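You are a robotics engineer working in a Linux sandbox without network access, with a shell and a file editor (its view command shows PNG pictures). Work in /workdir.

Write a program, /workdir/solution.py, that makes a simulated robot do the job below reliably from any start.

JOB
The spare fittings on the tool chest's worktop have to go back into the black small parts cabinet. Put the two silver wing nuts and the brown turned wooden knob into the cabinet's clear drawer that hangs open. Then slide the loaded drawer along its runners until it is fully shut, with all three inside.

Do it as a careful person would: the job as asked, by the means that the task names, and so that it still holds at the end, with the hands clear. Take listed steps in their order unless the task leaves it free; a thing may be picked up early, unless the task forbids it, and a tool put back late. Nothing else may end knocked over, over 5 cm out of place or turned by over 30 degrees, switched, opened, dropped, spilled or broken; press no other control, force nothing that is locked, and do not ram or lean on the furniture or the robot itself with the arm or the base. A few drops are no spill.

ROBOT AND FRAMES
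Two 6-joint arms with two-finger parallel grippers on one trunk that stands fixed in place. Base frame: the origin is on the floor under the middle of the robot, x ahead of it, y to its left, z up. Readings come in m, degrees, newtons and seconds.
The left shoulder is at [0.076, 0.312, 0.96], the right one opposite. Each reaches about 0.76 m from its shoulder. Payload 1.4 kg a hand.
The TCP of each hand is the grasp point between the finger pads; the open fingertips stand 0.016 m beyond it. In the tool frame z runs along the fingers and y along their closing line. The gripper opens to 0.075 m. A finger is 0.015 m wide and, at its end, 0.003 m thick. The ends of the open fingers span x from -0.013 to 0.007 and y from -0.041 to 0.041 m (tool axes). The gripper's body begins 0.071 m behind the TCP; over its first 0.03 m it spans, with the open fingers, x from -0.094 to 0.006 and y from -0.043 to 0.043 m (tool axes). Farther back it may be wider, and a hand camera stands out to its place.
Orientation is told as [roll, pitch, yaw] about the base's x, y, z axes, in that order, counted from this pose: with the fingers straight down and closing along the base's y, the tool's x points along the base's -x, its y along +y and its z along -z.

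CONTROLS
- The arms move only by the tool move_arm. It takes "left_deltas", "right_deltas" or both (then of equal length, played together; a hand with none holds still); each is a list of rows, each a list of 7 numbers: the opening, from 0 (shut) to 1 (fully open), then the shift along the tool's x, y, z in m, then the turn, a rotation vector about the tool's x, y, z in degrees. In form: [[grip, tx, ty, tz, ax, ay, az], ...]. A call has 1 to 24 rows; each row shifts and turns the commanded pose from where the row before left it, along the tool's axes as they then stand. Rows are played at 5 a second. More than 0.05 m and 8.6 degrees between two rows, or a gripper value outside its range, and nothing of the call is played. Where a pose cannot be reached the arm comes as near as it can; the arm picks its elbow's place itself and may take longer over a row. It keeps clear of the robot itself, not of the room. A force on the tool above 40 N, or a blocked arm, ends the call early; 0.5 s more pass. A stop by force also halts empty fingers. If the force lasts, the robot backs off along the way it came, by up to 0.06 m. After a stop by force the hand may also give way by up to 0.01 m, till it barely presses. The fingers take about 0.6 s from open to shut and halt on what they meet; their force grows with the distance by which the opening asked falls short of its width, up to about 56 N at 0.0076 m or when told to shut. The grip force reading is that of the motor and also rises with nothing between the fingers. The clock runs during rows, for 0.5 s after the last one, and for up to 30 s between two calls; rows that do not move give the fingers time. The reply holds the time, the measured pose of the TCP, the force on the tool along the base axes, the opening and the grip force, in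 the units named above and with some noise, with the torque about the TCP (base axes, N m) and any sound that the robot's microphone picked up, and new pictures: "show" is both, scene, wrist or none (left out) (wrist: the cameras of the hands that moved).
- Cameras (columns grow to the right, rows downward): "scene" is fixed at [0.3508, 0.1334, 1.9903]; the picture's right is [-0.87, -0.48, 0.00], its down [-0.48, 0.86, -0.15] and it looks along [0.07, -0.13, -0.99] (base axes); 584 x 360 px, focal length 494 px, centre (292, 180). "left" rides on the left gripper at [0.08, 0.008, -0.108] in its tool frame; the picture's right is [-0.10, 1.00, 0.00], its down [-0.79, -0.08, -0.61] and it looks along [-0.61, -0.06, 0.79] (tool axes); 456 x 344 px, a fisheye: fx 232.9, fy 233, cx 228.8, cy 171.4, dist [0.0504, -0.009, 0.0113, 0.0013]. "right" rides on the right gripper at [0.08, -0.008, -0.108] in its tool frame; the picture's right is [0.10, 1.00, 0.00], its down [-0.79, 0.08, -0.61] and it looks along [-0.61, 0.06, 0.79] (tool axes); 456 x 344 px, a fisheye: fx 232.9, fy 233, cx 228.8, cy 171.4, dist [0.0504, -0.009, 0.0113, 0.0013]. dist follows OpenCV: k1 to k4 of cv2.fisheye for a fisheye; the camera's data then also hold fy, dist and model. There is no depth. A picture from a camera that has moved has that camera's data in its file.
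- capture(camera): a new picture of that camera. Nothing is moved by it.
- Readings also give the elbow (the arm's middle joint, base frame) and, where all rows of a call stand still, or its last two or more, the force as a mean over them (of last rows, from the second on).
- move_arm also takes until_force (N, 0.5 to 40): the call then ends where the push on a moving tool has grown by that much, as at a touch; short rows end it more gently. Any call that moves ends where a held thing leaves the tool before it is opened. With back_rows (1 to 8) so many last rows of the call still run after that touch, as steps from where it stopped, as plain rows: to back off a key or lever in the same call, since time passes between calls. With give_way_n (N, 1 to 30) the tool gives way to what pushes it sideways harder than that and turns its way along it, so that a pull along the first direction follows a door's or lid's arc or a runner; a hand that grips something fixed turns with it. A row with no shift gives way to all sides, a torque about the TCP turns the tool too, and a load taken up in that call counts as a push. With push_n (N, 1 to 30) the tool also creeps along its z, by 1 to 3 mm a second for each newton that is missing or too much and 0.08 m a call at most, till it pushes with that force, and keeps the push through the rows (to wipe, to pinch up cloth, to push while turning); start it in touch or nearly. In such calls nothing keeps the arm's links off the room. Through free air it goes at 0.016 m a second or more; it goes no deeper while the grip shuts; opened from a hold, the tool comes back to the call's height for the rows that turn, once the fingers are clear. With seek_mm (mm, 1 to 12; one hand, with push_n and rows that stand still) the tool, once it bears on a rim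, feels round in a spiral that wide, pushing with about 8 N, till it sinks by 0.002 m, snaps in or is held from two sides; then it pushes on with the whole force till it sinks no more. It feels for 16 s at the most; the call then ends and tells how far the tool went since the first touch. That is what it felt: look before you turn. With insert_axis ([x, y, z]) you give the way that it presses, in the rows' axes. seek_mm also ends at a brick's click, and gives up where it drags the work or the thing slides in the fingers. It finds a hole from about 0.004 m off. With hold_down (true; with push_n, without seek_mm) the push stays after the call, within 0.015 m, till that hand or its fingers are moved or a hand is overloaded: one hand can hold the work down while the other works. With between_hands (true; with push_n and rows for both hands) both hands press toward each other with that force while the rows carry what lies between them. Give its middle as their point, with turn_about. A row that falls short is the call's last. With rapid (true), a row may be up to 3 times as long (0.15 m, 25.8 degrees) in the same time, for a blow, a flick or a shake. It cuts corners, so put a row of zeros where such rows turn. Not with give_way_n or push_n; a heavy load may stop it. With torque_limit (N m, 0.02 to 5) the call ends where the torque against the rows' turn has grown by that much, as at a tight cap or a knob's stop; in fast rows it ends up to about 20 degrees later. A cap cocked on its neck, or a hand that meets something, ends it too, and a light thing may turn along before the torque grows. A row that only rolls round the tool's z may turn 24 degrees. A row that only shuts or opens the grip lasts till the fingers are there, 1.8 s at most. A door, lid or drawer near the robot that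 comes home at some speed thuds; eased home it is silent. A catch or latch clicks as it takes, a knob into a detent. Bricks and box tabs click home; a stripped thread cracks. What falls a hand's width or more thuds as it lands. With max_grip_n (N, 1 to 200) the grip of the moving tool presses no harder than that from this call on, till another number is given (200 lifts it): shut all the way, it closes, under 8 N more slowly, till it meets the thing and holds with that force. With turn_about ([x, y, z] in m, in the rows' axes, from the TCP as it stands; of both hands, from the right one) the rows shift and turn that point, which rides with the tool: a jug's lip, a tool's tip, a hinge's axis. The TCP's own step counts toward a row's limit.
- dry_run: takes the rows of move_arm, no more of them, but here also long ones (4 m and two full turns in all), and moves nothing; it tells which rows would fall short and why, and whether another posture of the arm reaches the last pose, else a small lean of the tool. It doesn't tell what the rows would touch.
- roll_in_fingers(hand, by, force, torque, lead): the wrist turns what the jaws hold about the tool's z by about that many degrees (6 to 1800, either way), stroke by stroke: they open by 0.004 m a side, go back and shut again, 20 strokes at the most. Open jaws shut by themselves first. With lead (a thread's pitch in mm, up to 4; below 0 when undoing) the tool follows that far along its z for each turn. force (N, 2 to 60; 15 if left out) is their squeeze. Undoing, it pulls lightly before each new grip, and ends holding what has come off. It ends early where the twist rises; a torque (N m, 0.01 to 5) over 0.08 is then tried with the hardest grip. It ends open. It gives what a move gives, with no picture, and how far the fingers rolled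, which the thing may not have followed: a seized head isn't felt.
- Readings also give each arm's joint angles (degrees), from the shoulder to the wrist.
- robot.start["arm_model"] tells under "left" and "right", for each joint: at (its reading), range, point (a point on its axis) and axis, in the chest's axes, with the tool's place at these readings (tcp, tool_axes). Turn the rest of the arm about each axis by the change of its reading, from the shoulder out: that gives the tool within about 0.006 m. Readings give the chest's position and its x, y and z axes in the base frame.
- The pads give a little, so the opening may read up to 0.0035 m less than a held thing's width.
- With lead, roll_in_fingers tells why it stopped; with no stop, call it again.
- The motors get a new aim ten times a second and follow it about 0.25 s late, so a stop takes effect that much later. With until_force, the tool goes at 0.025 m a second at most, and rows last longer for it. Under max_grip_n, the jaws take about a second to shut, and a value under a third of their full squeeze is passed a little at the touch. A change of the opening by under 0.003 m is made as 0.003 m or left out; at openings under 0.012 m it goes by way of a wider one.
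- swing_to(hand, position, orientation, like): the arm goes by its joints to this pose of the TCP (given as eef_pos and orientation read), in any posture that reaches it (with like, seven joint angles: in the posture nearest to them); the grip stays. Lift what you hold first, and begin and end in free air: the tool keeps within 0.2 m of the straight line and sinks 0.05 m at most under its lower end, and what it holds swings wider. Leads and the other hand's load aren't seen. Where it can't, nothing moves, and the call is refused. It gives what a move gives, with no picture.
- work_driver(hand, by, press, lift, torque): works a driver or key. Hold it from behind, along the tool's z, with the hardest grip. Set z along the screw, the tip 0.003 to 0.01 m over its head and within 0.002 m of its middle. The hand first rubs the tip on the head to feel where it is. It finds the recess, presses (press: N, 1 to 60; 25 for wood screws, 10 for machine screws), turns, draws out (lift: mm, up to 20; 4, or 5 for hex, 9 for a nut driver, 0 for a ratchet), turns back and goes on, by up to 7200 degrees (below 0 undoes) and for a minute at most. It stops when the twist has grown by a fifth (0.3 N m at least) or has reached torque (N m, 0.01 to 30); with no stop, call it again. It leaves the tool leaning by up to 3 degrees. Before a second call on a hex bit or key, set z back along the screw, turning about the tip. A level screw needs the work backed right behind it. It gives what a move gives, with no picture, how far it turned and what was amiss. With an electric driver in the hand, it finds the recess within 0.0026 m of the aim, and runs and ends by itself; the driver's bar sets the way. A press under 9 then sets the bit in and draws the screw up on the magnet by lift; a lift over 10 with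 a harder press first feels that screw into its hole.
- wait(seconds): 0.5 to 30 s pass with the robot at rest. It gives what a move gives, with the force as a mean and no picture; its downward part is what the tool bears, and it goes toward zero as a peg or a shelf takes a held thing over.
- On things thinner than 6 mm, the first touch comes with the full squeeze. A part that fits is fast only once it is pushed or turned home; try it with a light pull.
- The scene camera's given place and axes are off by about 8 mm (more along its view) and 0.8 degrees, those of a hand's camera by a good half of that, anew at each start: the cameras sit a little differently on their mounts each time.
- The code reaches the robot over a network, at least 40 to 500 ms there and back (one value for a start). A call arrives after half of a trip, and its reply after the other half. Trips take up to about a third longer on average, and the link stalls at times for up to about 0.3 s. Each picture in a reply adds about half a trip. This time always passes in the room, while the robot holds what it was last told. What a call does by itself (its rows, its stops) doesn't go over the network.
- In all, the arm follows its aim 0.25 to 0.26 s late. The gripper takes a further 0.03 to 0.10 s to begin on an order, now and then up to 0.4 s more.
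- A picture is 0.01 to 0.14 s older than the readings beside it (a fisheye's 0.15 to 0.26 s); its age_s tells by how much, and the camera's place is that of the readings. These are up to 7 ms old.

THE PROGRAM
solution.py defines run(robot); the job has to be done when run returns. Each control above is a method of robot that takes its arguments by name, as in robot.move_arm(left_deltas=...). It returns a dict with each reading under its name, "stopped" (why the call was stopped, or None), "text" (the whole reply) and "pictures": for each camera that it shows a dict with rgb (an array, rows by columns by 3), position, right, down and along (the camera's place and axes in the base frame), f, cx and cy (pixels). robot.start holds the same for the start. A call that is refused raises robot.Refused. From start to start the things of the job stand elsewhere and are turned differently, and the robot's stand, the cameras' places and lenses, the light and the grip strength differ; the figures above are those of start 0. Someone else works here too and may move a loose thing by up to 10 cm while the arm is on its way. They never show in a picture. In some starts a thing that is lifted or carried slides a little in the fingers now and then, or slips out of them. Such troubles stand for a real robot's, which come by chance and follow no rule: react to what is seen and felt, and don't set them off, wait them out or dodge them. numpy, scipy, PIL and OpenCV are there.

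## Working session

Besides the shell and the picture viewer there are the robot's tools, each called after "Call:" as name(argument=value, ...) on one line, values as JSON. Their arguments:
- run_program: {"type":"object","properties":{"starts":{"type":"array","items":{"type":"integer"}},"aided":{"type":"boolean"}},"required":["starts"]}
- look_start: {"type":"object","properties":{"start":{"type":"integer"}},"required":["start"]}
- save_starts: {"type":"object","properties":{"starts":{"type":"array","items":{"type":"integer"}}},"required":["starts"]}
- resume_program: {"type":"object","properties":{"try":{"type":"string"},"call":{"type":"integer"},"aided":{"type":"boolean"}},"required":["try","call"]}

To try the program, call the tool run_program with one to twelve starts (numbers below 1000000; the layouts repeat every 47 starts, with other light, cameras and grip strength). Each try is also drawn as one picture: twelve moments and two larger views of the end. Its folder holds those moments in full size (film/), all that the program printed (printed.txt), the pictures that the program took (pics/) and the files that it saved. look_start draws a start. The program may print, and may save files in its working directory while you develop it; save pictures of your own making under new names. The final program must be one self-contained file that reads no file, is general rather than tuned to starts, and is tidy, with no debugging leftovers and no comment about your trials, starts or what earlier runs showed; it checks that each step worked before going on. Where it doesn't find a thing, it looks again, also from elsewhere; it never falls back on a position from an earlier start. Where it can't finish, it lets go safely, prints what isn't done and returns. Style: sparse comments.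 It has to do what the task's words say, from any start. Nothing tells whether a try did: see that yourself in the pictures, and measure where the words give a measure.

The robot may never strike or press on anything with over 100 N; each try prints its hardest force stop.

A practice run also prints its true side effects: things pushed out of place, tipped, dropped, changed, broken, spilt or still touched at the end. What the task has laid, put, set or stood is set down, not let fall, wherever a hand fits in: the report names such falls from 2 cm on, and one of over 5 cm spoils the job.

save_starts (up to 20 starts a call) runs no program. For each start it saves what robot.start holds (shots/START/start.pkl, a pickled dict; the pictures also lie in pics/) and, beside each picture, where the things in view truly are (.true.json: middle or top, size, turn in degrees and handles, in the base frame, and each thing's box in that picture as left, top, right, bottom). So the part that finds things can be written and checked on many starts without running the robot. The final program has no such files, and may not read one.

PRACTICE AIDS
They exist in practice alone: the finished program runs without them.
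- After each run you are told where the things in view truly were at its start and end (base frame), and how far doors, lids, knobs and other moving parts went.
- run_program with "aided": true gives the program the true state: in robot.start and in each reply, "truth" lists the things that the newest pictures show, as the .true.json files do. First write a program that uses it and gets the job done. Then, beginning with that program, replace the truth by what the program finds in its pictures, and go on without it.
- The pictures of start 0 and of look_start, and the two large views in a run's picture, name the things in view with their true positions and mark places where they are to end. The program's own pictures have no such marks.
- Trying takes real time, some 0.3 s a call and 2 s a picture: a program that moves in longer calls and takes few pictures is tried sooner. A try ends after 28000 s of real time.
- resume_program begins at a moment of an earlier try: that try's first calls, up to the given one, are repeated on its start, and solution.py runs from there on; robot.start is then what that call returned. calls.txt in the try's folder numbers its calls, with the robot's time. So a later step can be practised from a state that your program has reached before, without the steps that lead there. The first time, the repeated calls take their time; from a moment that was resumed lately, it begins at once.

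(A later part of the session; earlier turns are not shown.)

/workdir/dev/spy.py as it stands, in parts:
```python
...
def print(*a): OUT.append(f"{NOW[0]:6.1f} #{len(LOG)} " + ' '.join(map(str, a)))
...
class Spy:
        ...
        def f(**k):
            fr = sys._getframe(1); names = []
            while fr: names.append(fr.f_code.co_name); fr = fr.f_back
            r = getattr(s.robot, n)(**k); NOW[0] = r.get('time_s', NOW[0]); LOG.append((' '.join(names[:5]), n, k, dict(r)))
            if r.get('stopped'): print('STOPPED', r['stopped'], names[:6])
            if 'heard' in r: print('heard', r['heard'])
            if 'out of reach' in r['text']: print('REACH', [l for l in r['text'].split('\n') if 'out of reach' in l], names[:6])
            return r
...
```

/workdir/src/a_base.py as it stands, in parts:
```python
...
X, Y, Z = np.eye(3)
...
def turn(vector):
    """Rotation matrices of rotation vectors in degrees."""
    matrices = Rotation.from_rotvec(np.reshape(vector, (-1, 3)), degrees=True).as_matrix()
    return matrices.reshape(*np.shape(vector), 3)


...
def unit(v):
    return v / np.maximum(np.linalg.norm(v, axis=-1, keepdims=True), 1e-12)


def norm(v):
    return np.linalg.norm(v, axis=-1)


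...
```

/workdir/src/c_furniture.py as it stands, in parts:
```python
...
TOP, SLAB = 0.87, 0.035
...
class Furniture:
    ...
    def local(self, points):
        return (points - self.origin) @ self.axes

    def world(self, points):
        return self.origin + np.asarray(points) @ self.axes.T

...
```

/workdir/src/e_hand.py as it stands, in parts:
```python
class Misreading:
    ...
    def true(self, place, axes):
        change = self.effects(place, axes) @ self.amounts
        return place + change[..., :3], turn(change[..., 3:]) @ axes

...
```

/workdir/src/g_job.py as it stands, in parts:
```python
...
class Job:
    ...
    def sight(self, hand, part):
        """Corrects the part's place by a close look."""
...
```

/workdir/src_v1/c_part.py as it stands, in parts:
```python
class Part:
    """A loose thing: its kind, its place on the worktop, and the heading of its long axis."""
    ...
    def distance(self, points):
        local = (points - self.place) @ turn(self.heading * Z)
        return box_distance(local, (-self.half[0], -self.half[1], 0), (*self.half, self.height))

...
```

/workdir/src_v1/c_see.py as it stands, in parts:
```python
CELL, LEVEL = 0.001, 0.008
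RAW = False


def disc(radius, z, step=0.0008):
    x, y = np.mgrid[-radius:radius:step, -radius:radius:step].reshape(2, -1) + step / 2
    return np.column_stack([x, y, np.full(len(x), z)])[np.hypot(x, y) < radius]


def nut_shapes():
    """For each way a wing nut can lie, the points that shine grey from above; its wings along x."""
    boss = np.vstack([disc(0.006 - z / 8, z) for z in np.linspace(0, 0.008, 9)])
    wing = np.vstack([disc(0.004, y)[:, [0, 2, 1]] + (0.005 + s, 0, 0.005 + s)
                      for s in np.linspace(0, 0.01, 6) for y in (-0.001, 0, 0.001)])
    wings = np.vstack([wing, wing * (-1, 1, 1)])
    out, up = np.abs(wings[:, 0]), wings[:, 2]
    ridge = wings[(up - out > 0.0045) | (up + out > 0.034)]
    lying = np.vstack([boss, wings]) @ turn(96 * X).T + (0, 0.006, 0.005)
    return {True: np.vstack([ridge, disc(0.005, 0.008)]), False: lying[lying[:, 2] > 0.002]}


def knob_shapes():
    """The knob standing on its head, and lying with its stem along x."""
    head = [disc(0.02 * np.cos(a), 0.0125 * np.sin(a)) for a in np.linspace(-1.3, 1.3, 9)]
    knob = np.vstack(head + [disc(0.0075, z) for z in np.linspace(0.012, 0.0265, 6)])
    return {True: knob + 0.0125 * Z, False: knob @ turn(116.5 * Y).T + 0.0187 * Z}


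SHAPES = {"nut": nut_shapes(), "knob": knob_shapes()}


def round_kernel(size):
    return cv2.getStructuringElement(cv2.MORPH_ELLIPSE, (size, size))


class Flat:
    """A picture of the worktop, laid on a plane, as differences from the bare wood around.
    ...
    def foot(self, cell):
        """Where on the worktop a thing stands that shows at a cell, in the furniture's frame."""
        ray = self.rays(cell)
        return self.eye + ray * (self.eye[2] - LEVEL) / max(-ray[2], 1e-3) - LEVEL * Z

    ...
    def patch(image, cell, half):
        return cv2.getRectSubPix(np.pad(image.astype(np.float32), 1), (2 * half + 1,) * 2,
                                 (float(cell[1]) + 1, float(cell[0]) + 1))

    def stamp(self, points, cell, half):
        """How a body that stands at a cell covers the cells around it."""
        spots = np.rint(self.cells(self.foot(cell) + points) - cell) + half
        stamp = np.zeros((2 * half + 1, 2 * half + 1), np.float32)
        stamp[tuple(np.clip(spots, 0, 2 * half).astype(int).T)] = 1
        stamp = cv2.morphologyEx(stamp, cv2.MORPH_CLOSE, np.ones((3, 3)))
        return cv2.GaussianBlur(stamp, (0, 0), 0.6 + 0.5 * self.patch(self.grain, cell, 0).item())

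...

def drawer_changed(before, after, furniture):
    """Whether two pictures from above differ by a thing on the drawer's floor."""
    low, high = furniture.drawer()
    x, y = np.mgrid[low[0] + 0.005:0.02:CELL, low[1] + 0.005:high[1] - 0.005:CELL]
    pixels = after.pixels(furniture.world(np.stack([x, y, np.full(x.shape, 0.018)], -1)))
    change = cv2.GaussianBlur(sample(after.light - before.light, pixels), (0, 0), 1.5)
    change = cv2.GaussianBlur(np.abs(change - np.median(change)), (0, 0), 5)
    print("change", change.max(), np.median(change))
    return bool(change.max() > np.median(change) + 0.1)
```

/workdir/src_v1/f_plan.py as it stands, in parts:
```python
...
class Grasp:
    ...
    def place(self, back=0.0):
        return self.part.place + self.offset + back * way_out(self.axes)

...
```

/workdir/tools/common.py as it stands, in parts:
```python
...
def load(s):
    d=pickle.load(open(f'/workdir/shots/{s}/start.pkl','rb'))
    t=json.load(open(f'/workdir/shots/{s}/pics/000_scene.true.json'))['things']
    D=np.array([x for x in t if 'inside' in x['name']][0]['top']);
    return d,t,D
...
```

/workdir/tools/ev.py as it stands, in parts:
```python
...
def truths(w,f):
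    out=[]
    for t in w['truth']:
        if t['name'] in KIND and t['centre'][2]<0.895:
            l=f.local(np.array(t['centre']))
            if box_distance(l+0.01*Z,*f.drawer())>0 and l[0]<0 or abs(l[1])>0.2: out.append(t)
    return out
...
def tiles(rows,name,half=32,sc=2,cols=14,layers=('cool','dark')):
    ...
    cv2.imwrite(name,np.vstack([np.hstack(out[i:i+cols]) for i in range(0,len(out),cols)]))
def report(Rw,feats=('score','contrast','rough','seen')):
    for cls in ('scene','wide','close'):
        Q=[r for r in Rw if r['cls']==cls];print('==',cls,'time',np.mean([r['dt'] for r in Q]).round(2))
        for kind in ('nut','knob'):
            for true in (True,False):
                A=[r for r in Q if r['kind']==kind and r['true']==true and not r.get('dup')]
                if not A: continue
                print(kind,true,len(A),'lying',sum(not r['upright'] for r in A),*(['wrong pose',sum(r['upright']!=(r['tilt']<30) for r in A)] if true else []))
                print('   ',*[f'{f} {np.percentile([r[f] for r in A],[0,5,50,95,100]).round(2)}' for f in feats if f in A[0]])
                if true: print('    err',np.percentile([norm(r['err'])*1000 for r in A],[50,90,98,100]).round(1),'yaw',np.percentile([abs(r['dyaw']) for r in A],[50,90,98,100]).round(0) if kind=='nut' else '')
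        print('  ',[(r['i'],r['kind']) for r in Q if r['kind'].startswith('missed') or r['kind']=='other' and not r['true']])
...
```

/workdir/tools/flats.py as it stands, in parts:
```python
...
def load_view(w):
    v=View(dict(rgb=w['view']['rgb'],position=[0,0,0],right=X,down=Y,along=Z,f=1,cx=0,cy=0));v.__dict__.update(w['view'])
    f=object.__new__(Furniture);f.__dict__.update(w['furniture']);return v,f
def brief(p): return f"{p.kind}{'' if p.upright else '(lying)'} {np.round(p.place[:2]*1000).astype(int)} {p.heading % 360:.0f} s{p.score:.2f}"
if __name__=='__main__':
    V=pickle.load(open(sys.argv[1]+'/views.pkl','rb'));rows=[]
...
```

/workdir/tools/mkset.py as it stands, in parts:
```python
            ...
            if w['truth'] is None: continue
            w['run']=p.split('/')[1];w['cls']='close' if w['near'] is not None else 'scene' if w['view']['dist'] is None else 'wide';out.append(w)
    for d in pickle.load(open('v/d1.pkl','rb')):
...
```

View /workdir/v/a.png

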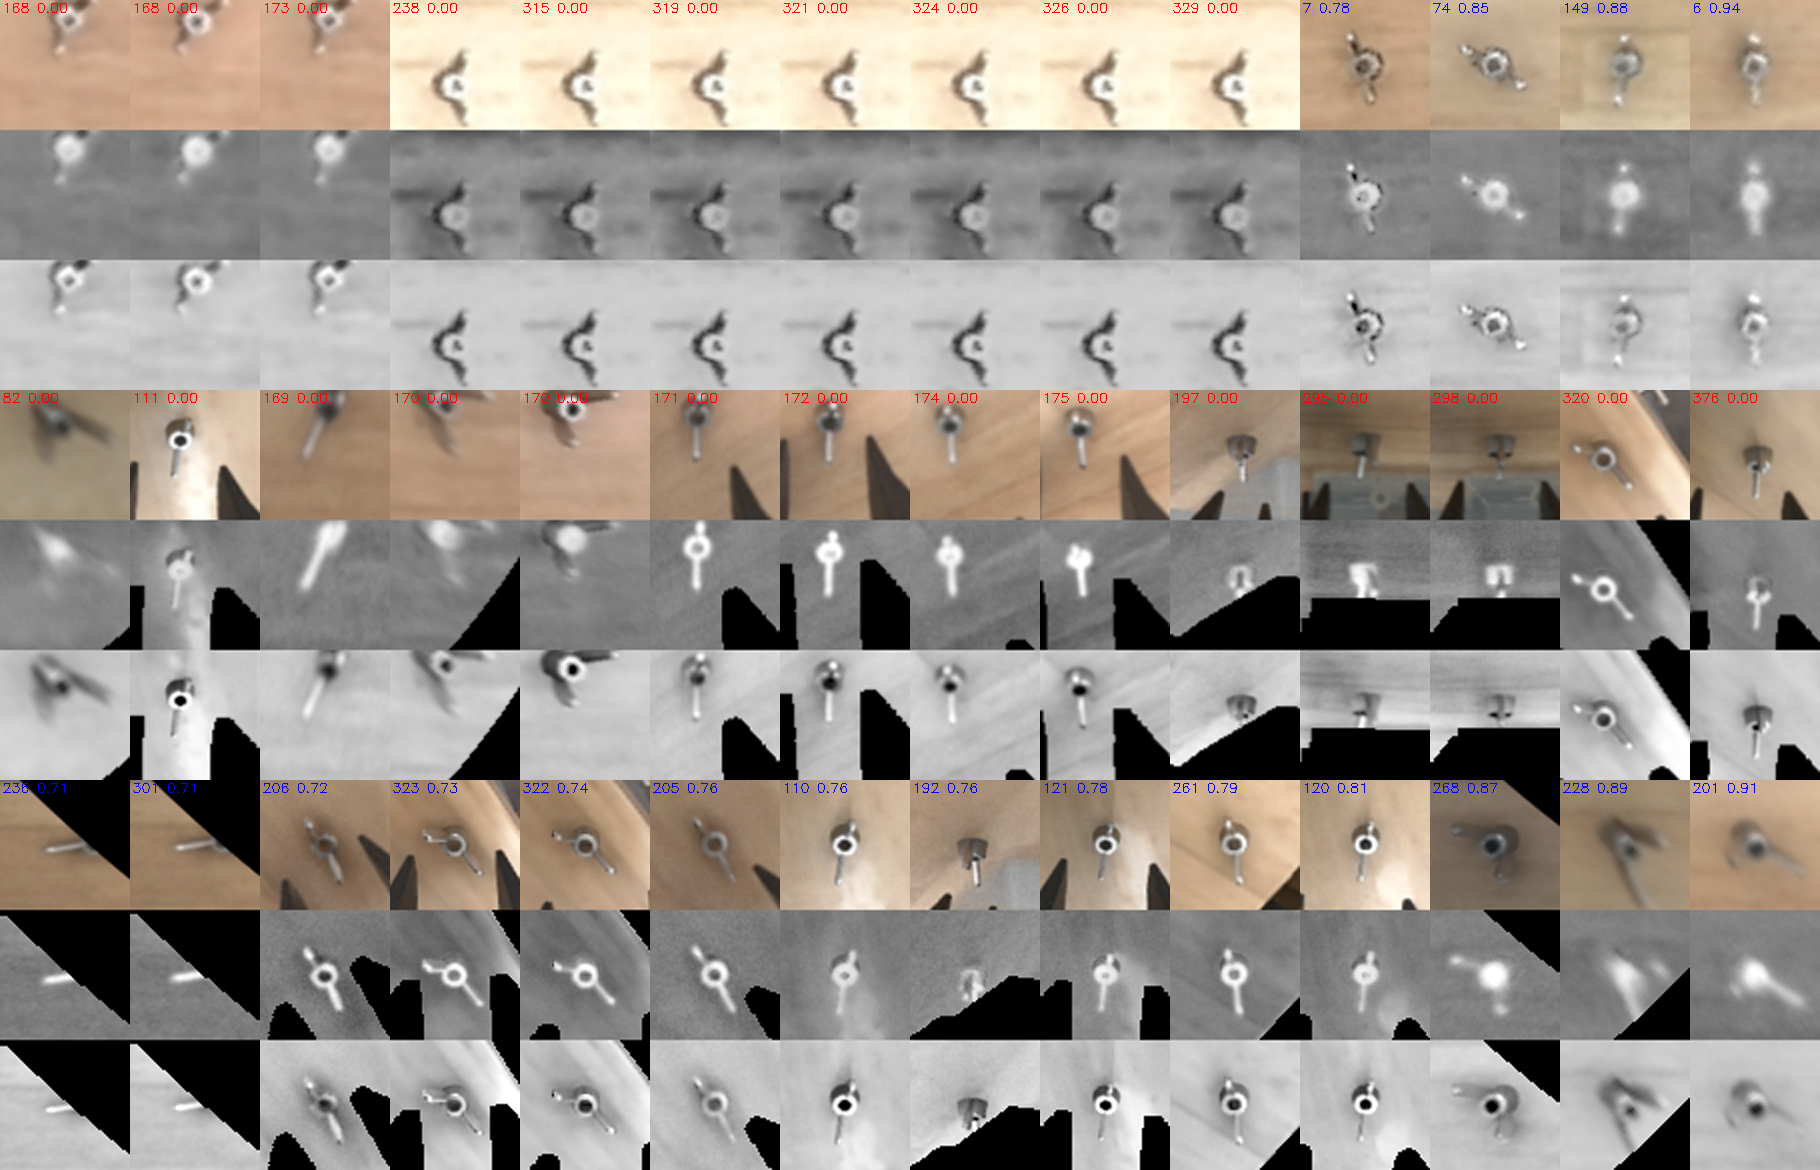

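```bash
cd /workdir && python3 - <<'EOF'
import re
s=open('tools/mkset.py').read()
s=s.replace("""            w['run']=p.split('/')[1];""","""            D=[x for x in json.load(open(f"shots/{int(p.split('start')[1].split('/')[0])%47}/pics/000_scene.true.json"))['things'] if 'inside' in x['name']][0]['top'];f=load_view(w)[1]
            w['truth']=[dict(t,centre=f.world(np.array(t['centre'])-(D[0]+0.056,D[1]+0.129,TOP)).tolist(),yaw=t['yaw']+f.yaw) for t in w['truth'] if 'centre' in t and 'yaw' in t]
            w['run']=p.split('/')[1];""")
open('tools/mkset.py','w').write(s)
EOF
python3 tools/mkset.py; cp -r src src_v2; time OMP_NUM_THREADS=1 OPENBLAS_NUM_THREADS=1 python3 tools/ev.py;  python3 - <<'EOF'
import sys;sys.path.insert(0,'tools')
from ev import *
Rw=pickle.load(open('v/ev.pkl','rb'))
A=[r for r in Rw if r['kind'] in('nut','knob') and not r['true']]
B=[r for r in Rw if r['kind']=='nut' and r['true'] and r['tilt']>30]
print([(r['i'],r['run'],r['kind']) for r in A])
tiles(A[:28]+B[::2][:14],'v/a.png')
EOF
```

```text
Counter({'close': 163, 'scene': 162, 'wide': 52})
== scene time 0.73
nut True 258 lying 11 wrong pose 0
    score [0.74 0.79 0.87 0.92 0.95] contrast [0.09 0.13 0.22 0.26 0.3 ] rough [0.07 0.09 0.16 0.27 0.37] seen [0.95 1.   1.   1.   1.  ]
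    err [4.1 5.7 7.  7.8] yaw [ 2.  8. 43. 86.]
nut False 14 lying 1
    score [0.73 0.73 0.8  0.88 0.89] contrast [0.09 0.09 0.16 0.23 0.26] rough [0.06 0.06 0.08 0.11 0.12] seen [0.8  0.81 0.96 1.   1.  ]
knob True 114 lying 0 wrong pose 0
    score [0.91 0.93 0.96 0.97 0.98] contrast [0.81 0.85 0.91 0.95 1.02] seen [0.87 1.   1.   1.   1.  ]
    err [4.1 5.4 5.9 6.3] yaw 
knob False 13 lying 13
    score [0.86 0.86 0.87 0.87 0.87] contrast [0.67 0.67 0.68 0.75 0.75] seen [0.86 0.86 0.86 0.92 0.93]
   [(238, 'missed nut'), (315, 'missed nut'), (319, 'missed nut'), (321, 'missed nut'), (324, 'missed nut'), (326, 'missed nut'), (329, 'missed nut'), (329, 'missed other')]
== wide time 0.66
nut True 62 lying 0 wrong pose 0
    score [0.71 0.8  0.91 0.96 0.96] contrast [0.08 0.15 0.25 0.3  0.32] rough [0.1  0.12 0.19 0.27 0.33] seen [0.65 0.72 1.   1.   1.  ]
    err [ 3.2  5.8 12.4 14.9] yaw [ 3. 17. 56. 80.]
nut False 6 lying 6
    score [0.8  0.8  0.83 0.86 0.86] contrast [0.16 0.16 0.16 0.16 0.17] rough [0.07 0.07 0.08 0.08 0.08] seen [0.83 0.83 0.87 0.96 0.98]
knob True 35 lying 2 wrong pose 2
    score [0.8  0.88 0.98 1.   1.  ] contrast [0.46 0.53 0.92 1.01 1.02] seen [0.63 0.64 1.   1.   1.  ]
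    err [ 3.2  6.2 10.5 13.9] yaw 
   []
== close time 0.21
nut True 123 lying 22 wrong pose 0
    score [0.72 0.78 0.9  0.95 0.97] contrast [0.15 0.16 0.25 0.33 0.34] rough [0.09 0.1  0.2  0.3  0.35] seen [0.61 0.81 1.   1.   1.  ]
    err [ 4.5  7.6 11.2 15.1] yaw [ 2.  7. 11. 28.]
nut False 10 lying 2
    score [0.72 0.72 0.85 0.9  0.9 ] contrast [0.09 0.1  0.16 0.32 0.33] rough [0.07 0.08 0.12 0.21 0.21] seen [0.69 0.69 0.87 1.   1.  ]
knob True 49 lying 2 wrong pose 1
    score [0.82 0.92 0.97 0.98 0.99] contrast [0.52 0.58 0.94 1.   1.01] seen [0.61 0.68 1.   1.   1.  ]
    err [ 4.   9.8 12.5 14.5] yaw 
   [(84, 'missed nut'), (111, 'missed nut'), (172, 'missed nut'), (197, 'missed nut'), (295, 'missed nut'), (298, 'missed nut'), (320, 'missed nut'), (376, 'missed nut')]
[(1, 'shot1', 'nut'), (51, 'shot51', 'nut'), (82, '010_start17', 'nut'), (84, '010_start17', 'nut'), (120, '011_start11', 'nut'), (121, '011_start11', 'nut'), (131, '011_start29', 'knob'), (131, '011_start29', 'nut'), (134, '011_start29', 'knob'), (137, '011_start29', 'knob'), (140, '011_start29', 'knob'), (140, '011_start29', 'nut'), (143, '011_start29', 'knob'), (143, '011_start29', 'nut'), (146, '011_start29', 'knob'), (149, '011_start29', 'knob'), (152, '011_start29', 'knob'), (155, '011_start29', 'knob'), (158, '011_start29', 'knob'), (161, '011_start29', 'knob'), (164, '011_start29', 'nut'), (164, '011_start29', 'knob'), (167, '011_start29', 'knob'), (167, '011_start29', 'nut'), (197, '011_start42', 'nut'), (225, '012_start12', 'nut'), (231, '012_start26', 'nut'), (238, '012_start41', 'nut'), (242, '013_start12', 'nut'), (251, '013_start12', 'nut'), (269, '013_start26', 'nut'), (295, '013_start29', 'nut'), (298, '013_start29', 'nut'), (315, '013_start41', 'nut'), (319, '013_start41', 'nut'),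 (320, '013_start41', 'nut'), (321, '013_start41', 'nut'), (322, '013_start41', 'nut'), (324, '013_start41', 'nut'), (326, '013_start41', 'nut'), (352, 'd1 009_start11', 'nut'), (358, 'd1 009_start17', 'nut'), (376, 'd1 009_start20', 'nut')]
real	1m29.757s
user	2m53.263s
sys	0m2.450s
```

View /workdir/v/a.png

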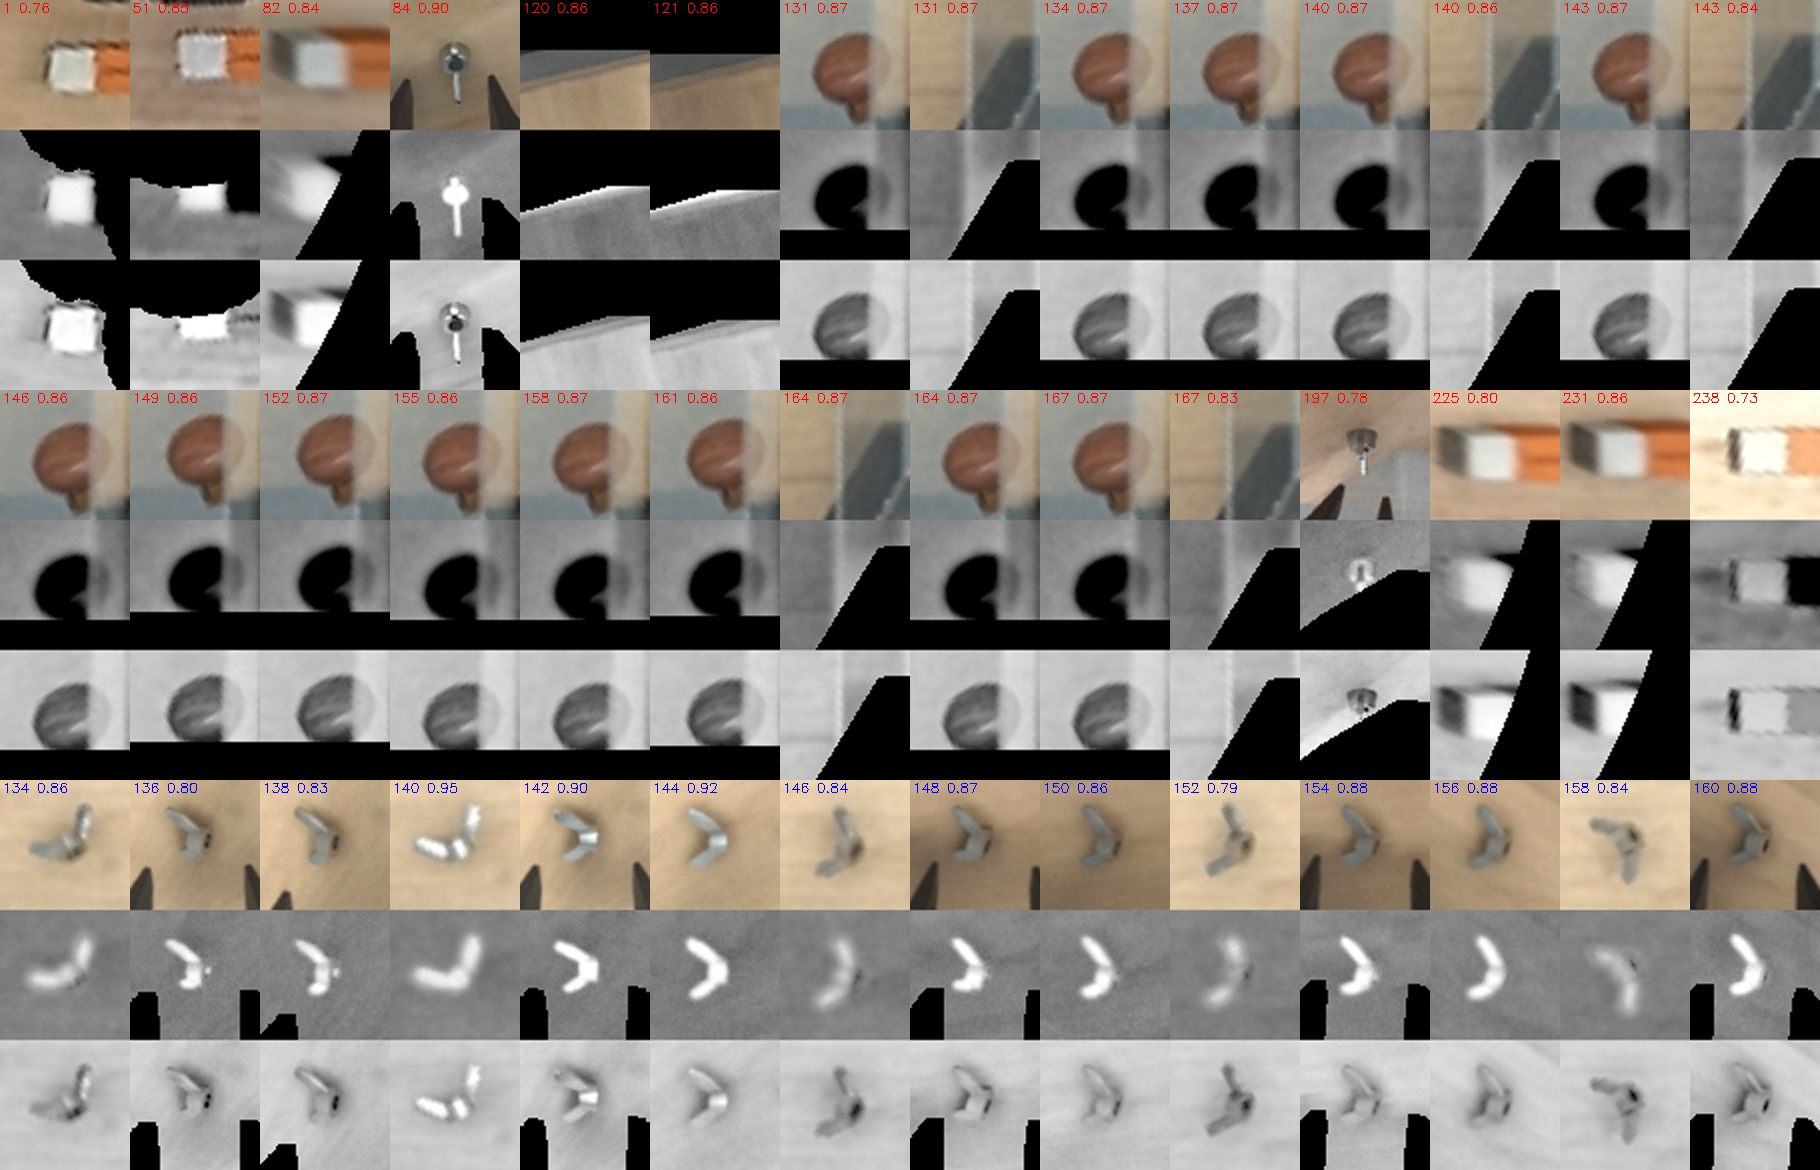

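```bash
cd /workdir && python3 - <<'EOF'
import sys;sys.path.insert(0,'tools')
import pickle,numpy as np
Rw=pickle.load(open('v/ev.pkl','rb'))
for c in('scene','wide','close'):
  for k in('nut','knob'):
    print(c,k,np.median([r['err'] for r in Rw if r['true'] and r['kind']==k and r['cls']==c and not r['run'].startswith('d1')],axis=0)*1000)
print(np.median([r['err'] for r in Rw if r['true'] and r['kind']!='other' and r['run'].startswith('d1')],axis=0)*1000)
EOF
sed -i 's/D\[0\]+0.056/D[0]+0.052/g' tools/mkset.py; sed -i "s/w\['run'\]=p.split/w['furniture']['out']=0.125;w['run']=p.split/" tools/mkset.py; rm v/shot*.pkl; python3 tools/mkset.py
python3 - <<'EOF'
s=open('/workdir/src/c_see.py').read()
a=s.index('def nut_shapes');b=s.index('def round_kernel')
s=s[:a]+'''def nut_shapes():
    """For a standing and a lying wing nut, its wings along x: all its points, and those that face up."""
    boss = np.vstack([disc(0.006 - z / 8, z) for z in np.linspace(0, 0.008, 9)])
    wing = np.vstack([disc(0.004, y)[:, [0, 2, 1]] + (0.005 + s, 0, 0.005 + s)
                      for s in np.linspace(0, 0.01, 6) for y in (-0.001, 0, 0.001)])
    nut = np.vstack([boss, wing, wing * (-1, 1, 1)])
    out, up = norm(nut[:, :2]), nut[:, 2]
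    top = (out > P['hole']) & (up > 0.0075) & ((up - out > 0.0045) | (up + out > 0.034) | (out < 0.005))
    lying = nut @ turn(P['tilt'] * X).T + (0, 0.006, 0.005)
    return {True: (nut, top), False: (lying, lying[:, 2] > P['lz'])}


def knob_shapes():
    """The same for the knob, standing on its head and lying with its stem along x."""
    head = [disc(0.02 * np.cos(a), 0.0125 * np.sin(a)) for a in np.linspace(-1.3, 1.3, 9)]
    knob = np.vstack(head + [disc(0.0075, z) for z in np.linspace(0.012, 0.0265, 6)])
    top = np.ones(len(knob), bool)
    return {True: (knob + 0.0125 * Z, top), False: (knob @ turn(116.5 * Y).T + 0.0187 * Z, top)}


SHAPES = {"nut": nut_shapes(), "knob": knob_shapes()}


'''+s[b:]
s=s.replace("RAW = False\n","RAW = False\nimport os\nP=dict(hole=0.0025,tilt=100,lz=0.005,w=0.4,a=0.2,b=0.35,c0=0.03,d0=0.1,win=9,med=0,lie=0.03,sn=0.7)\nP.update(eval('dict('+os.environ.get('P','')+')'))\nRAW=bool(P.get('raw'))\n")
a=s.index('    def stamp(');b=s.index('def drawer_changed')
s=s[:a]+'''    def stamps(self, points, top, cell, half):
        """How much of the cells around it a body that stands at a cell covers with its top and its sides."""
        rows, columns = np.clip(np.rint(self.cells(self.foot(cell) + points) - cell) + half, 0, 2 * half).astype(int).T
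        cover = np.zeros((2 * half + 1, 2 * half + 1, 2), np.float32)
        cover[rows, columns, 1] = cover[rows[top], columns[top], 0] = 1
        cover = cv2.morphologyEx(cover, cv2.MORPH_CLOSE, np.ones((2, 2)), anchor=(0, 0)) if 0 else cv2.morphologyEx(cover, cv2.MORPH_CLOSE, np.ones((3, 3)))
        top, whole = cv2.split(cv2.GaussianBlur(cover, (0, 0), 0.6 + 0.5 * self.patch(self.grain, cell, 0).item()))
        return top, whole - top

    def fit(self, kind, cues, cell, half, reach):
        """The pose near a cell in which a nut or the knob best explains the cues.

        A cue is an image, with how much the body's top and its sides show in it.
        """
        poses = [(True, heading) for heading in range(0, 180 if kind == "nut" else 1, 6)]
        poses += [(False, heading) for heading in range(0, 360, 15)]
        for _ in range(3):
            stamps = [self.stamps(SHAPES[kind][upright][0] @ turn(heading * Z).T, SHAPES[kind][upright][1], cell, half)
                      for upright, heading in poses]
            window = cv2.dilate((np.sum(stamps, axis=1).max(axis=0) > 0.3).astype(np.float32), round_kernel(P['win']))
            seen, *images = (self.patch(layer, cell, half + reach) for layer in (self.seen, *(cue[0] for cue in cues)))
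            energy = np.maximum(cv2.matchTemplate(sum(image**2 for image in images), window, cv2.TM_CCORR), 1e-3)
            fits = []
            for (upright, heading), (top, sides) in zip(poses, stamps):
                shown = cv2.matchTemplate(seen, top + sides, cv2.TM_CCORR) / np.sum(top + sides)
                models = [a * top + b * sides for _, a, b in cues]
                each = [cv2.matchTemplate(image, model, cv2.TM_CCORR) ** 2 / np.sum(model**2) for image, model in zip(images, models)]
                explained = sum(each)
                score = np.sqrt(explained / energy / np.maximum(shown, P['sn']) * np.sqrt(energy / energy.max()))
                i = np.unravel_index(score.argmax(), score.shape)
                fits.append((score[i] - P['lie'] * (not upright), upright, heading, i, shown[i], np.sqrt(explained[i] / np.sum(top + sides)), [np.sqrt(e[i] / np.sum(top + sides)) for e in each]))
            score, upright, heading, i, shown, contrast, each = max(fits)
            cell = np.add(cell, i) - reach
            if norm(np.subtract(i, reach)) < 5:
                break
        part = Part(kind, self.furniture.world(self.foot(cell)), heading + self.furniture.yaw, upright, score)
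        part.seen, part.contrast, part.cell = shown, contrast, cell
        part.c0, part.c1 = each[0], each[-1]
        return part

    def shows(self, part):
        """Whether nearly all of a part's place is in sight."""
        points = SHAPES[part.kind][part.upright][0] @ turn((part.heading - self.furniture.yaw) * Z).T
        cells = self.cells(self.furniture.local(part.place) + points)
        return ndimage.map_coordinates(self.seen.astype(float), cells.T, order=0).mean() > 0.8

    def things(self):
        found = []
        dark, cool, red = (cv2.GaussianBlur(layer, (0, 0), 1) for layer in (self.dark, self.cool, self.red))
        brown = (np.clip(dark / 0.25 - 0.5, 0, 1) * np.clip(red / 0.06 - 0.3, 0, 1)
                 * np.clip((2.6 * dark + cool) / 0.2 + 0.5, 0, 1))
        odd = ((dark > 0.35) | (np.abs(cool) > 0.13)).astype(np.uint8)
        bulk = cv2.morphologyEx(cv2.morphologyEx(odd, cv2.MORPH_CLOSE, round_kernel(5)), cv2.MORPH_OPEN, round_kernel(15))
        count, labels = cv2.connectedComponents(bulk)
        for label in range(1, count):
            blob = labels == label
            cells = np.argwhere(blob)
            if brown[blob].mean() > 0.45:
                found.append(self.fit("knob", [(brown, 1, 1)], np.rint(cells.mean(axis=0)), 70, 25))
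            elif len(cells) > 900 or cool[blob].mean() < 0:
                middle, size, heading = cv2.minAreaRect(cells.astype(np.float32))
                found.append(Part("other", self.furniture.world(self.foot(middle)), heading + self.furniture.yaw,
                                  half=(size[0] * CELL / 2, size[1] * CELL / 2)))
            else:
                bulk[blob] = 0
        free = cv2.dilate(bulk, round_kernel(9)) == 0
        cool = self.cool
        if P['med']:
            cool = cool - np.maximum(cv2.medianBlur(np.clip(128 + 250 * cool, 0, 255).astype(np.uint8), P['med']) - 128.0, 0).astype(np.float32) / 250
        grey, shade = np.maximum(cool - P['c0'], 0) * free, P['w'] * np.maximum(self.dark - P['d0'], 0) * free
        spots = cv2.GaussianBlur(grey + shade, (0, 0), 3.5) - cv2.GaussianBlur(grey + shade, (0, 0), 10)
        peaks = (spots == cv2.dilate(spots, round_kernel(31))) & (spots > 0.025) & self.seen
        detail = self.dark - cv2.GaussianBlur(self.dark, (0, 0), 4)
        for cell in sorted(np.argwhere(peaks), key=lambda c: -spots[tuple(c)])[:6]:
            nut = self.fit("nut", [(grey, 1, P['a']), (shade, P['b'], 1)], cell, 45, 10)
            nut.spot = spots[tuple(cell)]
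            nut.rough = self.patch(detail, nut.cell, 8).std()
            nut.dark = self.patch(self.dark, nut.cell, 8).mean()
            nut.gap = min([1] + [thing.distance(nut.place) for thing in found])
            if RAW or (nut.score > 0.7 and nut.seen > 0.6 and nut.contrast > 0.08 and nut.rough > 0.06
                       and all(thing.distance(nut.place) > 0.01 for thing in found)):
                found.append(nut)
        return [thing for thing in found if RAW or thing.kind != "knob" or thing.score > 0.75]


'''+s[b:]
open('/workdir/src/c_see.py','w').write(s)
s=open('/workdir/tools/ev.py').read()
s=s.replace("feats=('score','contrast','rough','seen')","feats=('score','contrast','c0','c1','rough','seen')")
open('/workdir/tools/ev.py','w').write(s)
EOF
cat > tools/e.sh <<'EOF'
P="$1" OMP_NUM_THREADS=1 OPENBLAS_NUM_THREADS=1 python3 tools/ev.py
EOF
time sh tools/e.sh raw=1
```

```text
scene nut [3.99996604 2.        ]
scene knob [4.        0.9241154]
wide nut [1.99997639 0.01251286]
wide knob [ 0.99564474 -0.00332894]
close nut [ 3.06157852 -0.93325574]
close knob [ 0.66944569 -1.081523  ]
[-3.         -0.54504267]
Counter({'close': 163, 'scene': 162, 'wide': 52})
== scene time 1.15
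nut True 266 lying 49 wrong pose 54
    score [0.52 0.72 0.82 0.89 0.92] contrast [0.03 0.09 0.14 0.18 0.19] c0 [0.02 0.06 0.13 0.17 0.19] c1 [0.01 0.01 0.05 0.1  0.12] rough [0.07 0.09 0.16 0.27 0.38] seen [0.58 0.98 1.   1.   1.  ]
    err [ 2.   3.6  5.  14.4] yaw [ 2. 16. 34. 76.]
nut False 239 lying 32
    score [0.44 0.61 0.81 0.88 1.01] contrast [0.02 0.03 0.09 0.14 0.19] c0 [0.   0.   0.   0.08 0.19] c1 [0.   0.   0.09 0.14 0.18] rough [0.01 0.02 0.11 0.19 0.24] seen [0.43 0.67 1.   1.   1.  ]
knob True 114 lying 0 wrong pose 0
    score [0.91 0.93 0.96 0.97 0.98] contrast [0.77 0.8  0.86 0.9  0.97] c0 [0.77 0.8  0.86 0.9  0.97] c1 [0.77 0.8  0.86 0.9  0.97] seen [0.86 1.   1.   1.   1.  ]
    err [1.4 2.2 3.2 3.6] yaw 
knob False 1 lying 1
    score [0.75 0.75 0.75 0.75 0.75] contrast [0.3 0.3 0.3 0.3 0.3] c0 [0.3 0.3 0.3 0.3 0.3] c1 [0.3 0.3 0.3 0.3 0.3] seen [0.76 0.76 0.76 0.76 0.76]
   [(329, 'missed other')]
== wide time 1.15
nut True 63 lying 3 wrong pose 3
    score [0.7  0.74 0.83 0.91 0.93] contrast [0.02 0.09 0.15 0.21 0.22] c0 [0.   0.05 0.13 0.18 0.19] c1 [0.01 0.04 0.09 0.12 0.18] rough [0.04 0.11 0.19 0.27 0.33] seen [0.31 0.67 1.   1.   1.  ]
    err [ 2.2  3.6  8.3 10.2] yaw [ 3. 19. 43. 55.]
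nut False 73 lying 19
    score [0.41 0.54 0.74 0.85 0.88] contrast [0.02 0.02 0.04 0.15 0.16] c0 [0.   0.   0.   0.1  0.13] c1 [0.   0.   0.02 0.12 0.13] rough [0.01 0.01 0.06 0.12 0.14] seen [0.28 0.35 0.87 1.   1.  ]
knob True 35 lying 2 wrong pose 2
    score [0.8  0.88 0.98 1.01 1.02] contrast [0.44 0.51 0.88 0.97 0.98] c0 [0.44 0.51 0.88 0.97 0.98] c1 [0.44 0.51 0.88 0.97 0.98] seen [0.62 0.63 1.   1.   1.  ]
    err [ 4.1  7.2  9.4 11.3] yaw 
   []
== close time 0.48
nut True 130 lying 24 wrong pose 8
    score [0.63 0.68 0.83 0.89 0.94] contrast [0.04 0.13 0.19 0.25 0.26] c0 [0.01 0.09 0.17 0.22 0.24] c1 [0.01 0.03 0.09 0.12 0.13] rough [0.06 0.09 0.2  0.31 0.35] seen [0.34 0.71 1.   1.   1.  ]
    err [ 3.4  9.2 11.9 14.8] yaw [ 2. 16. 49. 85.]
nut False 127 lying 35
    score [0.33 0.48 0.74 0.94 1.02] contrast [0.02 0.03 0.07 0.17 0.26] c0 [0.   0.   0.03 0.11 0.15] c1 [0.   0.   0.04 0.17 0.26] rough [0.   0.01 0.09 0.25 0.34] seen [0.19 0.4  0.73 1.   1.  ]
knob True 48 lying 2 wrong pose 1
    score [0.82 0.92 0.97 0.99 0.99] contrast [0.49 0.58 0.91 0.96 0.98] c0 [0.49 0.58 0.91 0.96 0.98] c1 [0.49 0.58 0.91 0.96 0.98] seen [0.58 0.67 1.   1.   1.  ]
    err [ 4.2 10.4 13.2 14.1] yaw 
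knob False 1 lying 0
    score [0.93 0.93 0.93 0.93 0.93] contrast [0.56 0.56 0.56 0.56 0.56] c0 [0.56 0.56 0.56 0.56 0.56] c1 [0.56 0.56 0.56 0.56 0.56] seen [0.69 0.69 0.69 0.69 0.69]
   [(298, 'missed nut'), (376, 'missed nut')]
real	2m18.087s
user	4m31.379s
sys	0m0.572s
```

```bash
cd /workdir && python3 - <<'EOF'
import sys;sys.path.insert(0,'tools')
from ev import *
Rw=pickle.load(open('v/ev.pkl','rb'))
A=sorted([r for r in Rw if r['kind'] in('nut',) and not r['true'] and r['seen']>0.6 and r['gap']>0.01 and r['contrast']>0.06],key=lambda r:-r['score'])
S=[r for r in A if r['cls']=='scene'];C=[r for r in A if r['cls']!='scene'];print(len(S),len(C))
tiles(S[:112:8]+C[:28],'v/a.png')
EOF
```

```text
48 46
```

View /workdir/v/a.png

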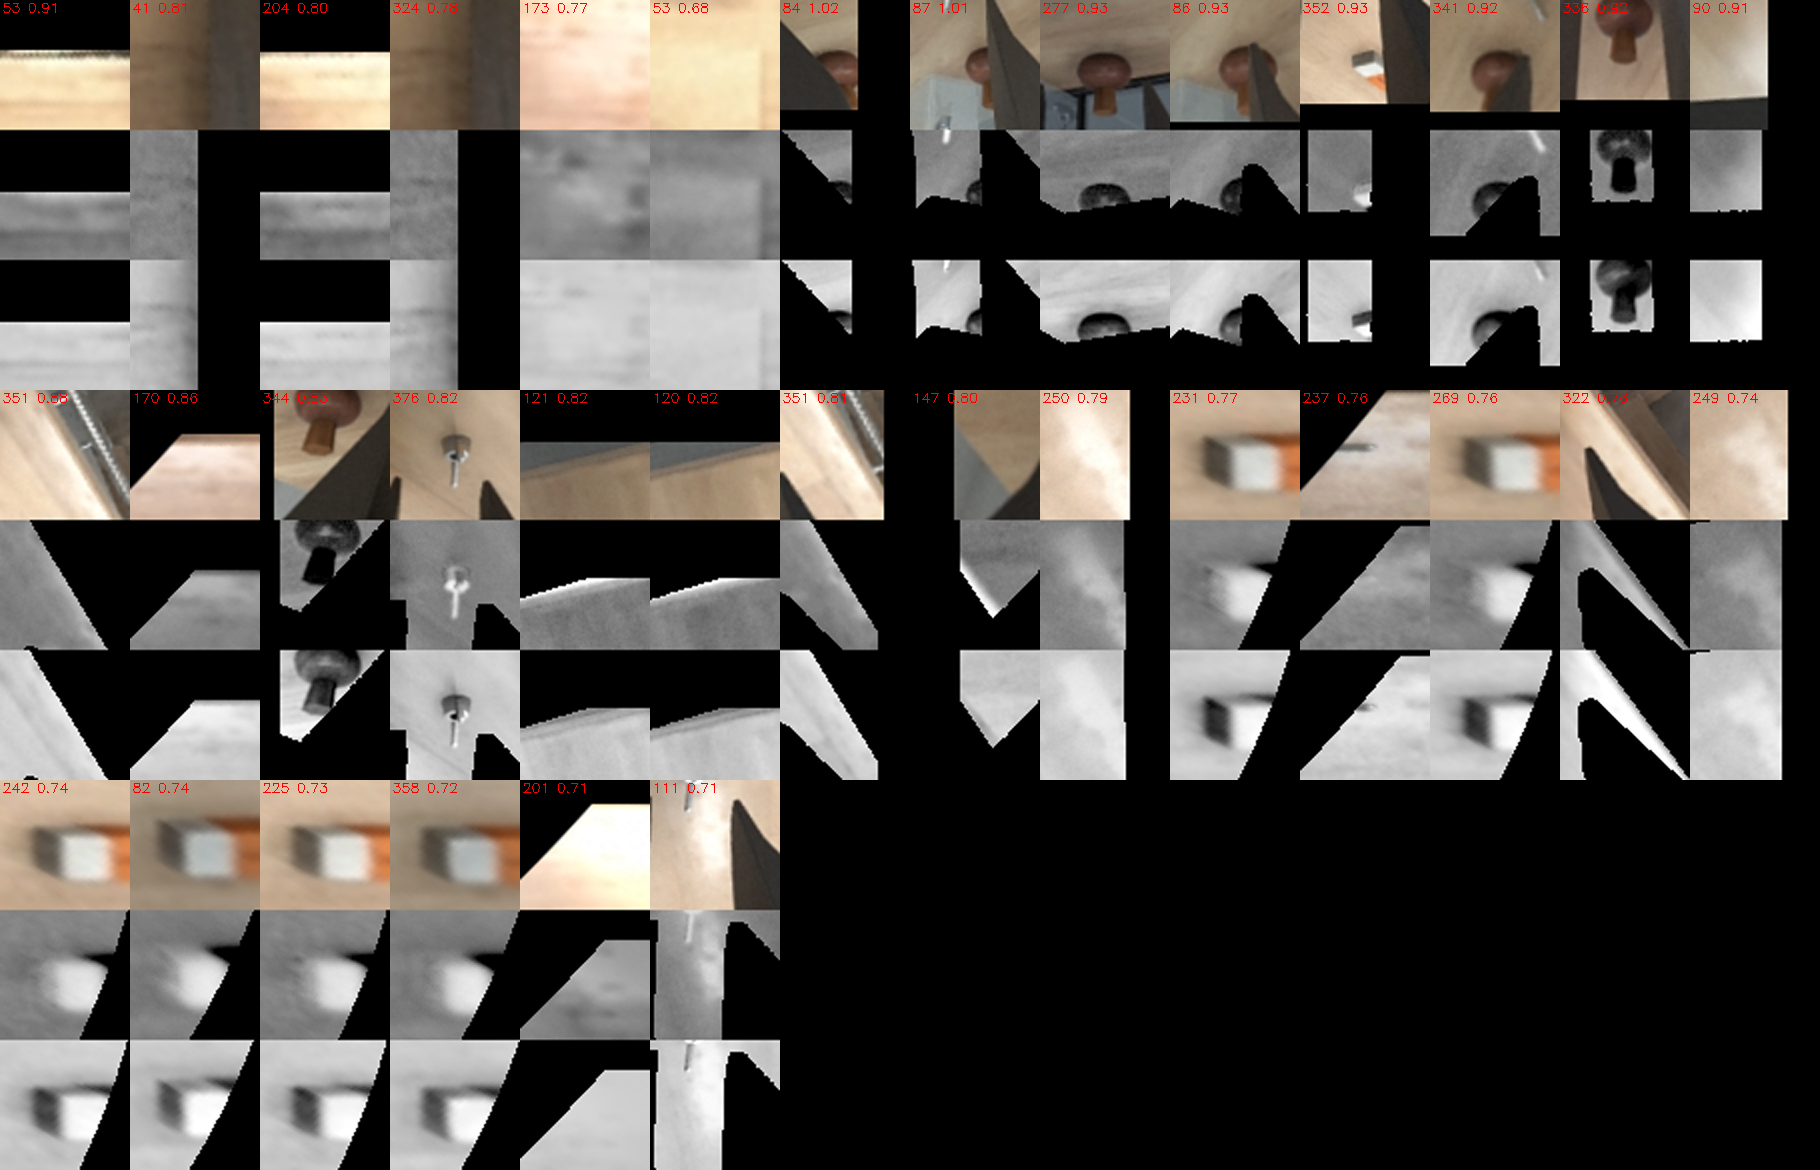

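```bash
cd /workdir && cat > tools/tune.py <<'EOF'
import sys,os;sys.path.insert(0,'/workdir/tools')
from flats import *
import replay
from multiprocessing import Pool
if not os.path.exists('v/patches.pkl'):
    from ev import *
    out=[];keys=set()
    for i,w in enumerate(SET):
        v,f=load_view(w);fl=None
        for t in truths(w,f):
            key=(w['run'][3:],tuple(t['centre']))
            if t['name']!='wing nut' or w['cls']=='scene' and key in keys: continue
            keys.add(key);fl=fl or Flat(v,f,w['near']);c=np.rint(fl.cells(f.local(np.array(t['centre']))))
            if fl.patch(fl.seen,c,12).mean()<0.8: continue
            d=dict(eye=fl.eye,furniture=f.__dict__,sides=fl.sides,corner=fl.corner+CELL*(c-70)@fl.sides,**{k:fl.patch(getattr(fl,k),c,70) for k in('cool','dark','seen','grain')})
            out.append((i,w['cls'],t,d))
    pickle.dump(out,open('v/patches.pkl','wb'))
PA=pickle.load(open('v/patches.pkl','rb'));P0=dict(P)
def one(a):
    k,par=a
    if par!=one.par: one.par=par;P.update(P0);P.update(eval(f'dict({par})'));SHAPES['nut']=nut_shapes()
    i,cls,t,d=PA[k];fl=object.__new__(Flat);fl.__dict__.update(d);fl.furniture=object.__new__(Furniture);fl.furniture.__dict__.update(d['furniture'])
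    cool=fl.cool
    if P['med']: cool=cool-np.maximum(cv2.medianBlur(np.clip(128+250*cool,0,255).astype(np.uint8),P['med'])-128.0,0).astype(np.float32)/250
    grey,shade=np.maximum(cool-P['c0'],0),P['w']*np.maximum(fl.dark-P['d0'],0)
    p=fl.fit('nut',[(grey,1,P['a']),(shade,P['b'],1)],np.array([70,70.]),45,10)
    e=p.place[:2]-t['centre'][:2]+(0.004*X[:2] if SETRUN[i] else 0)*0
    ray=unit(np.array(t['centre'][:2])-fl.furniture.world(fl.eye)[:2])
    return dict(i=i,cls=cls,score=p.score,along=e@ray*1000,across=(e[0]*ray[1]-e[1]*ray[0])*1000,wrong=p.upright!=(t['tilt']<30),dyaw=abs((p.heading-t['yaw']+90)%180-90),lying=t['tilt']>30,contrast=p.contrast)
one.par=None;SETRUN=[0]*1000
if __name__=='__main__':
    cv2.setNumThreads(1)
    with Pool(2) as Q:
        for par in sys.argv[1:]:
            Rw=Q.map(one,[(k,par) for k in range(len(PA))],chunksize=8);print('>>',par)
            for cls in('scene','wide','close'):
                A=[r for r in Rw if r['cls']==cls];g=lambda k,p,n=1:np.percentile([abs(r[k]) for r in A],p).round(n)
                print(f'  {cls:5} {len(A)} wrong',sum(r['wrong'] and not r['lying'] for r in A),sum(r['wrong'] and r['lying'] for r in A),'score',g('score',[0,3,10,50],2),'across',g('across',[50,90,99]),'along',g('along',[50,90,99]),'yaw>15',sum(r['dyaw']>15 for r in A),'>30',sum(r['dyaw']>30 for r in A),flush=True)
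EOF
export OMP_NUM_THREADS=1 OPENBLAS_NUM_THREADS=1; time python3 tools/tune.py "w=0,a=0,hole=0,lz=0.002,tilt=96" "w=0,a=0,lz=0.002" "w=0,a=0.15,lz=0.002" "w=0.2,a=0.1,lz=0.002" "w=0.2,a=0.1,lz=0.002,med=31" "w=0.25,a=0.1,lz=0.002,d0=0.2,b=0.2,lie=0.05"
```

```text
>> w=0,a=0,hole=0,lz=0.002,tilt=96
  scene 206 wrong 0 0 score [0.66 0.77 0.81 0.87] across [1.2 3.1 3.9] along [1.1 3.  4.7] yaw>15 9 >30 7
  wide  54 wrong 0 0 score [0.79 0.8  0.82 0.9 ] across [1.3 2.9 4.9] along [2.  3.9 6.3] yaw>15 7 >30 4
  close 114 wrong 1 0 score [0.63 0.74 0.8  0.89] across [ 2.4  5.4 12.4] along [ 1.8  5.8 13.9] yaw>15 2 >30 1
>> w=0,a=0,lz=0.002
  scene 206 wrong 0 0 score [0.65 0.76 0.79 0.86] across [1.1 3.1 3.6] along [1.  3.  4.7] yaw>15 12 >30 6
  wide  54 wrong 0 0 score [0.76 0.77 0.79 0.88] across [1.3 2.9 4.9] along [2.  4.  6.3] yaw>15 12 >30 8
  close 114 wrong 1 0 score [0.62 0.77 0.82 0.9 ] across [ 2.4  5.4 12.4] along [ 1.8  5.3 13.8] yaw>15 2 >30 1
>> w=0,a=0.15,lz=0.002
  scene 206 wrong 0 1 score [0.66 0.77 0.8  0.86] across [1.1 3.1 3.6] along [1.  3.  4.9] yaw>15 13 >30 7
  wide  54 wrong 0 0 score [0.76 0.77 0.79 0.89] across [1.4 2.9 4.9] along [1.8 3.7 5.3] yaw>15 11 >30 8
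  close 114 wrong 1 0 score [0.62 0.77 0.82 0.91] across [ 2.4  5.4 12.4] along [ 1.8  5.3 13.8] yaw>15 2 >30 1
>> w=0.2,a=0.1,lz=0.002
  scene 206 wrong 0 0 score [0.64 0.75 0.78 0.84] across [1.  3.  3.6] along [1.  3.  4.5] yaw>15 7 >30 2
  wide  54 wrong 0 0 score [0.69 0.72 0.78 0.87] across [1.2 2.7 4.3] along [1.8 3.  5.3] yaw>15 4 >30 3
  close 114 wrong 0 0 score [0.65 0.75 0.8  0.89] across [ 2.4  5.4 12.4] along [1.9 4.5 8.8] yaw>15 1 >30 0
>> w=0.2,a=0.1,lz=0.002,med=31
  scene 206 wrong 0 0 score [0.62 0.74 0.76 0.83] across [1.  2.9 3.6] along [1.1 3.  4.5] yaw>15 4 >30 0
  wide  54 wrong 1 0 score [0.64 0.69 0.78 0.86] across [1.2 2.4 4.3] along [1.9 3.  5.5] yaw>15 6 >30 4
  close 114 wrong 0 0 score [0.73 0.75 0.81 0.89] across [ 2.4  5.5 12.4] along [1.9 4.5 8.8] yaw>15 1 >30 0
>> w=0.25,a=0.1,lz=0.002,d0=0.2,b=0.2,lie=0.05
  scene 206 wrong 0 2 score [0.63 0.73 0.77 0.85] across [1.  3.  3.6] along [1.  3.  4.5] yaw>15 9 >30 3
  wide  54 wrong 0 0 score [0.65 0.7  0.77 0.86] across [1.3 2.4 4.6] along [1.8 3.9 5.3] yaw>15 7 >30 5
  close 114 wrong 0 0 score [0.64 0.75 0.78 0.88] across [ 2.4  5.4 12.4] along [1.9 4.5 8.8] yaw>15 1 >30 0
real	3m35.277s
user	6m24.740s
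sys	0m1.331s
```

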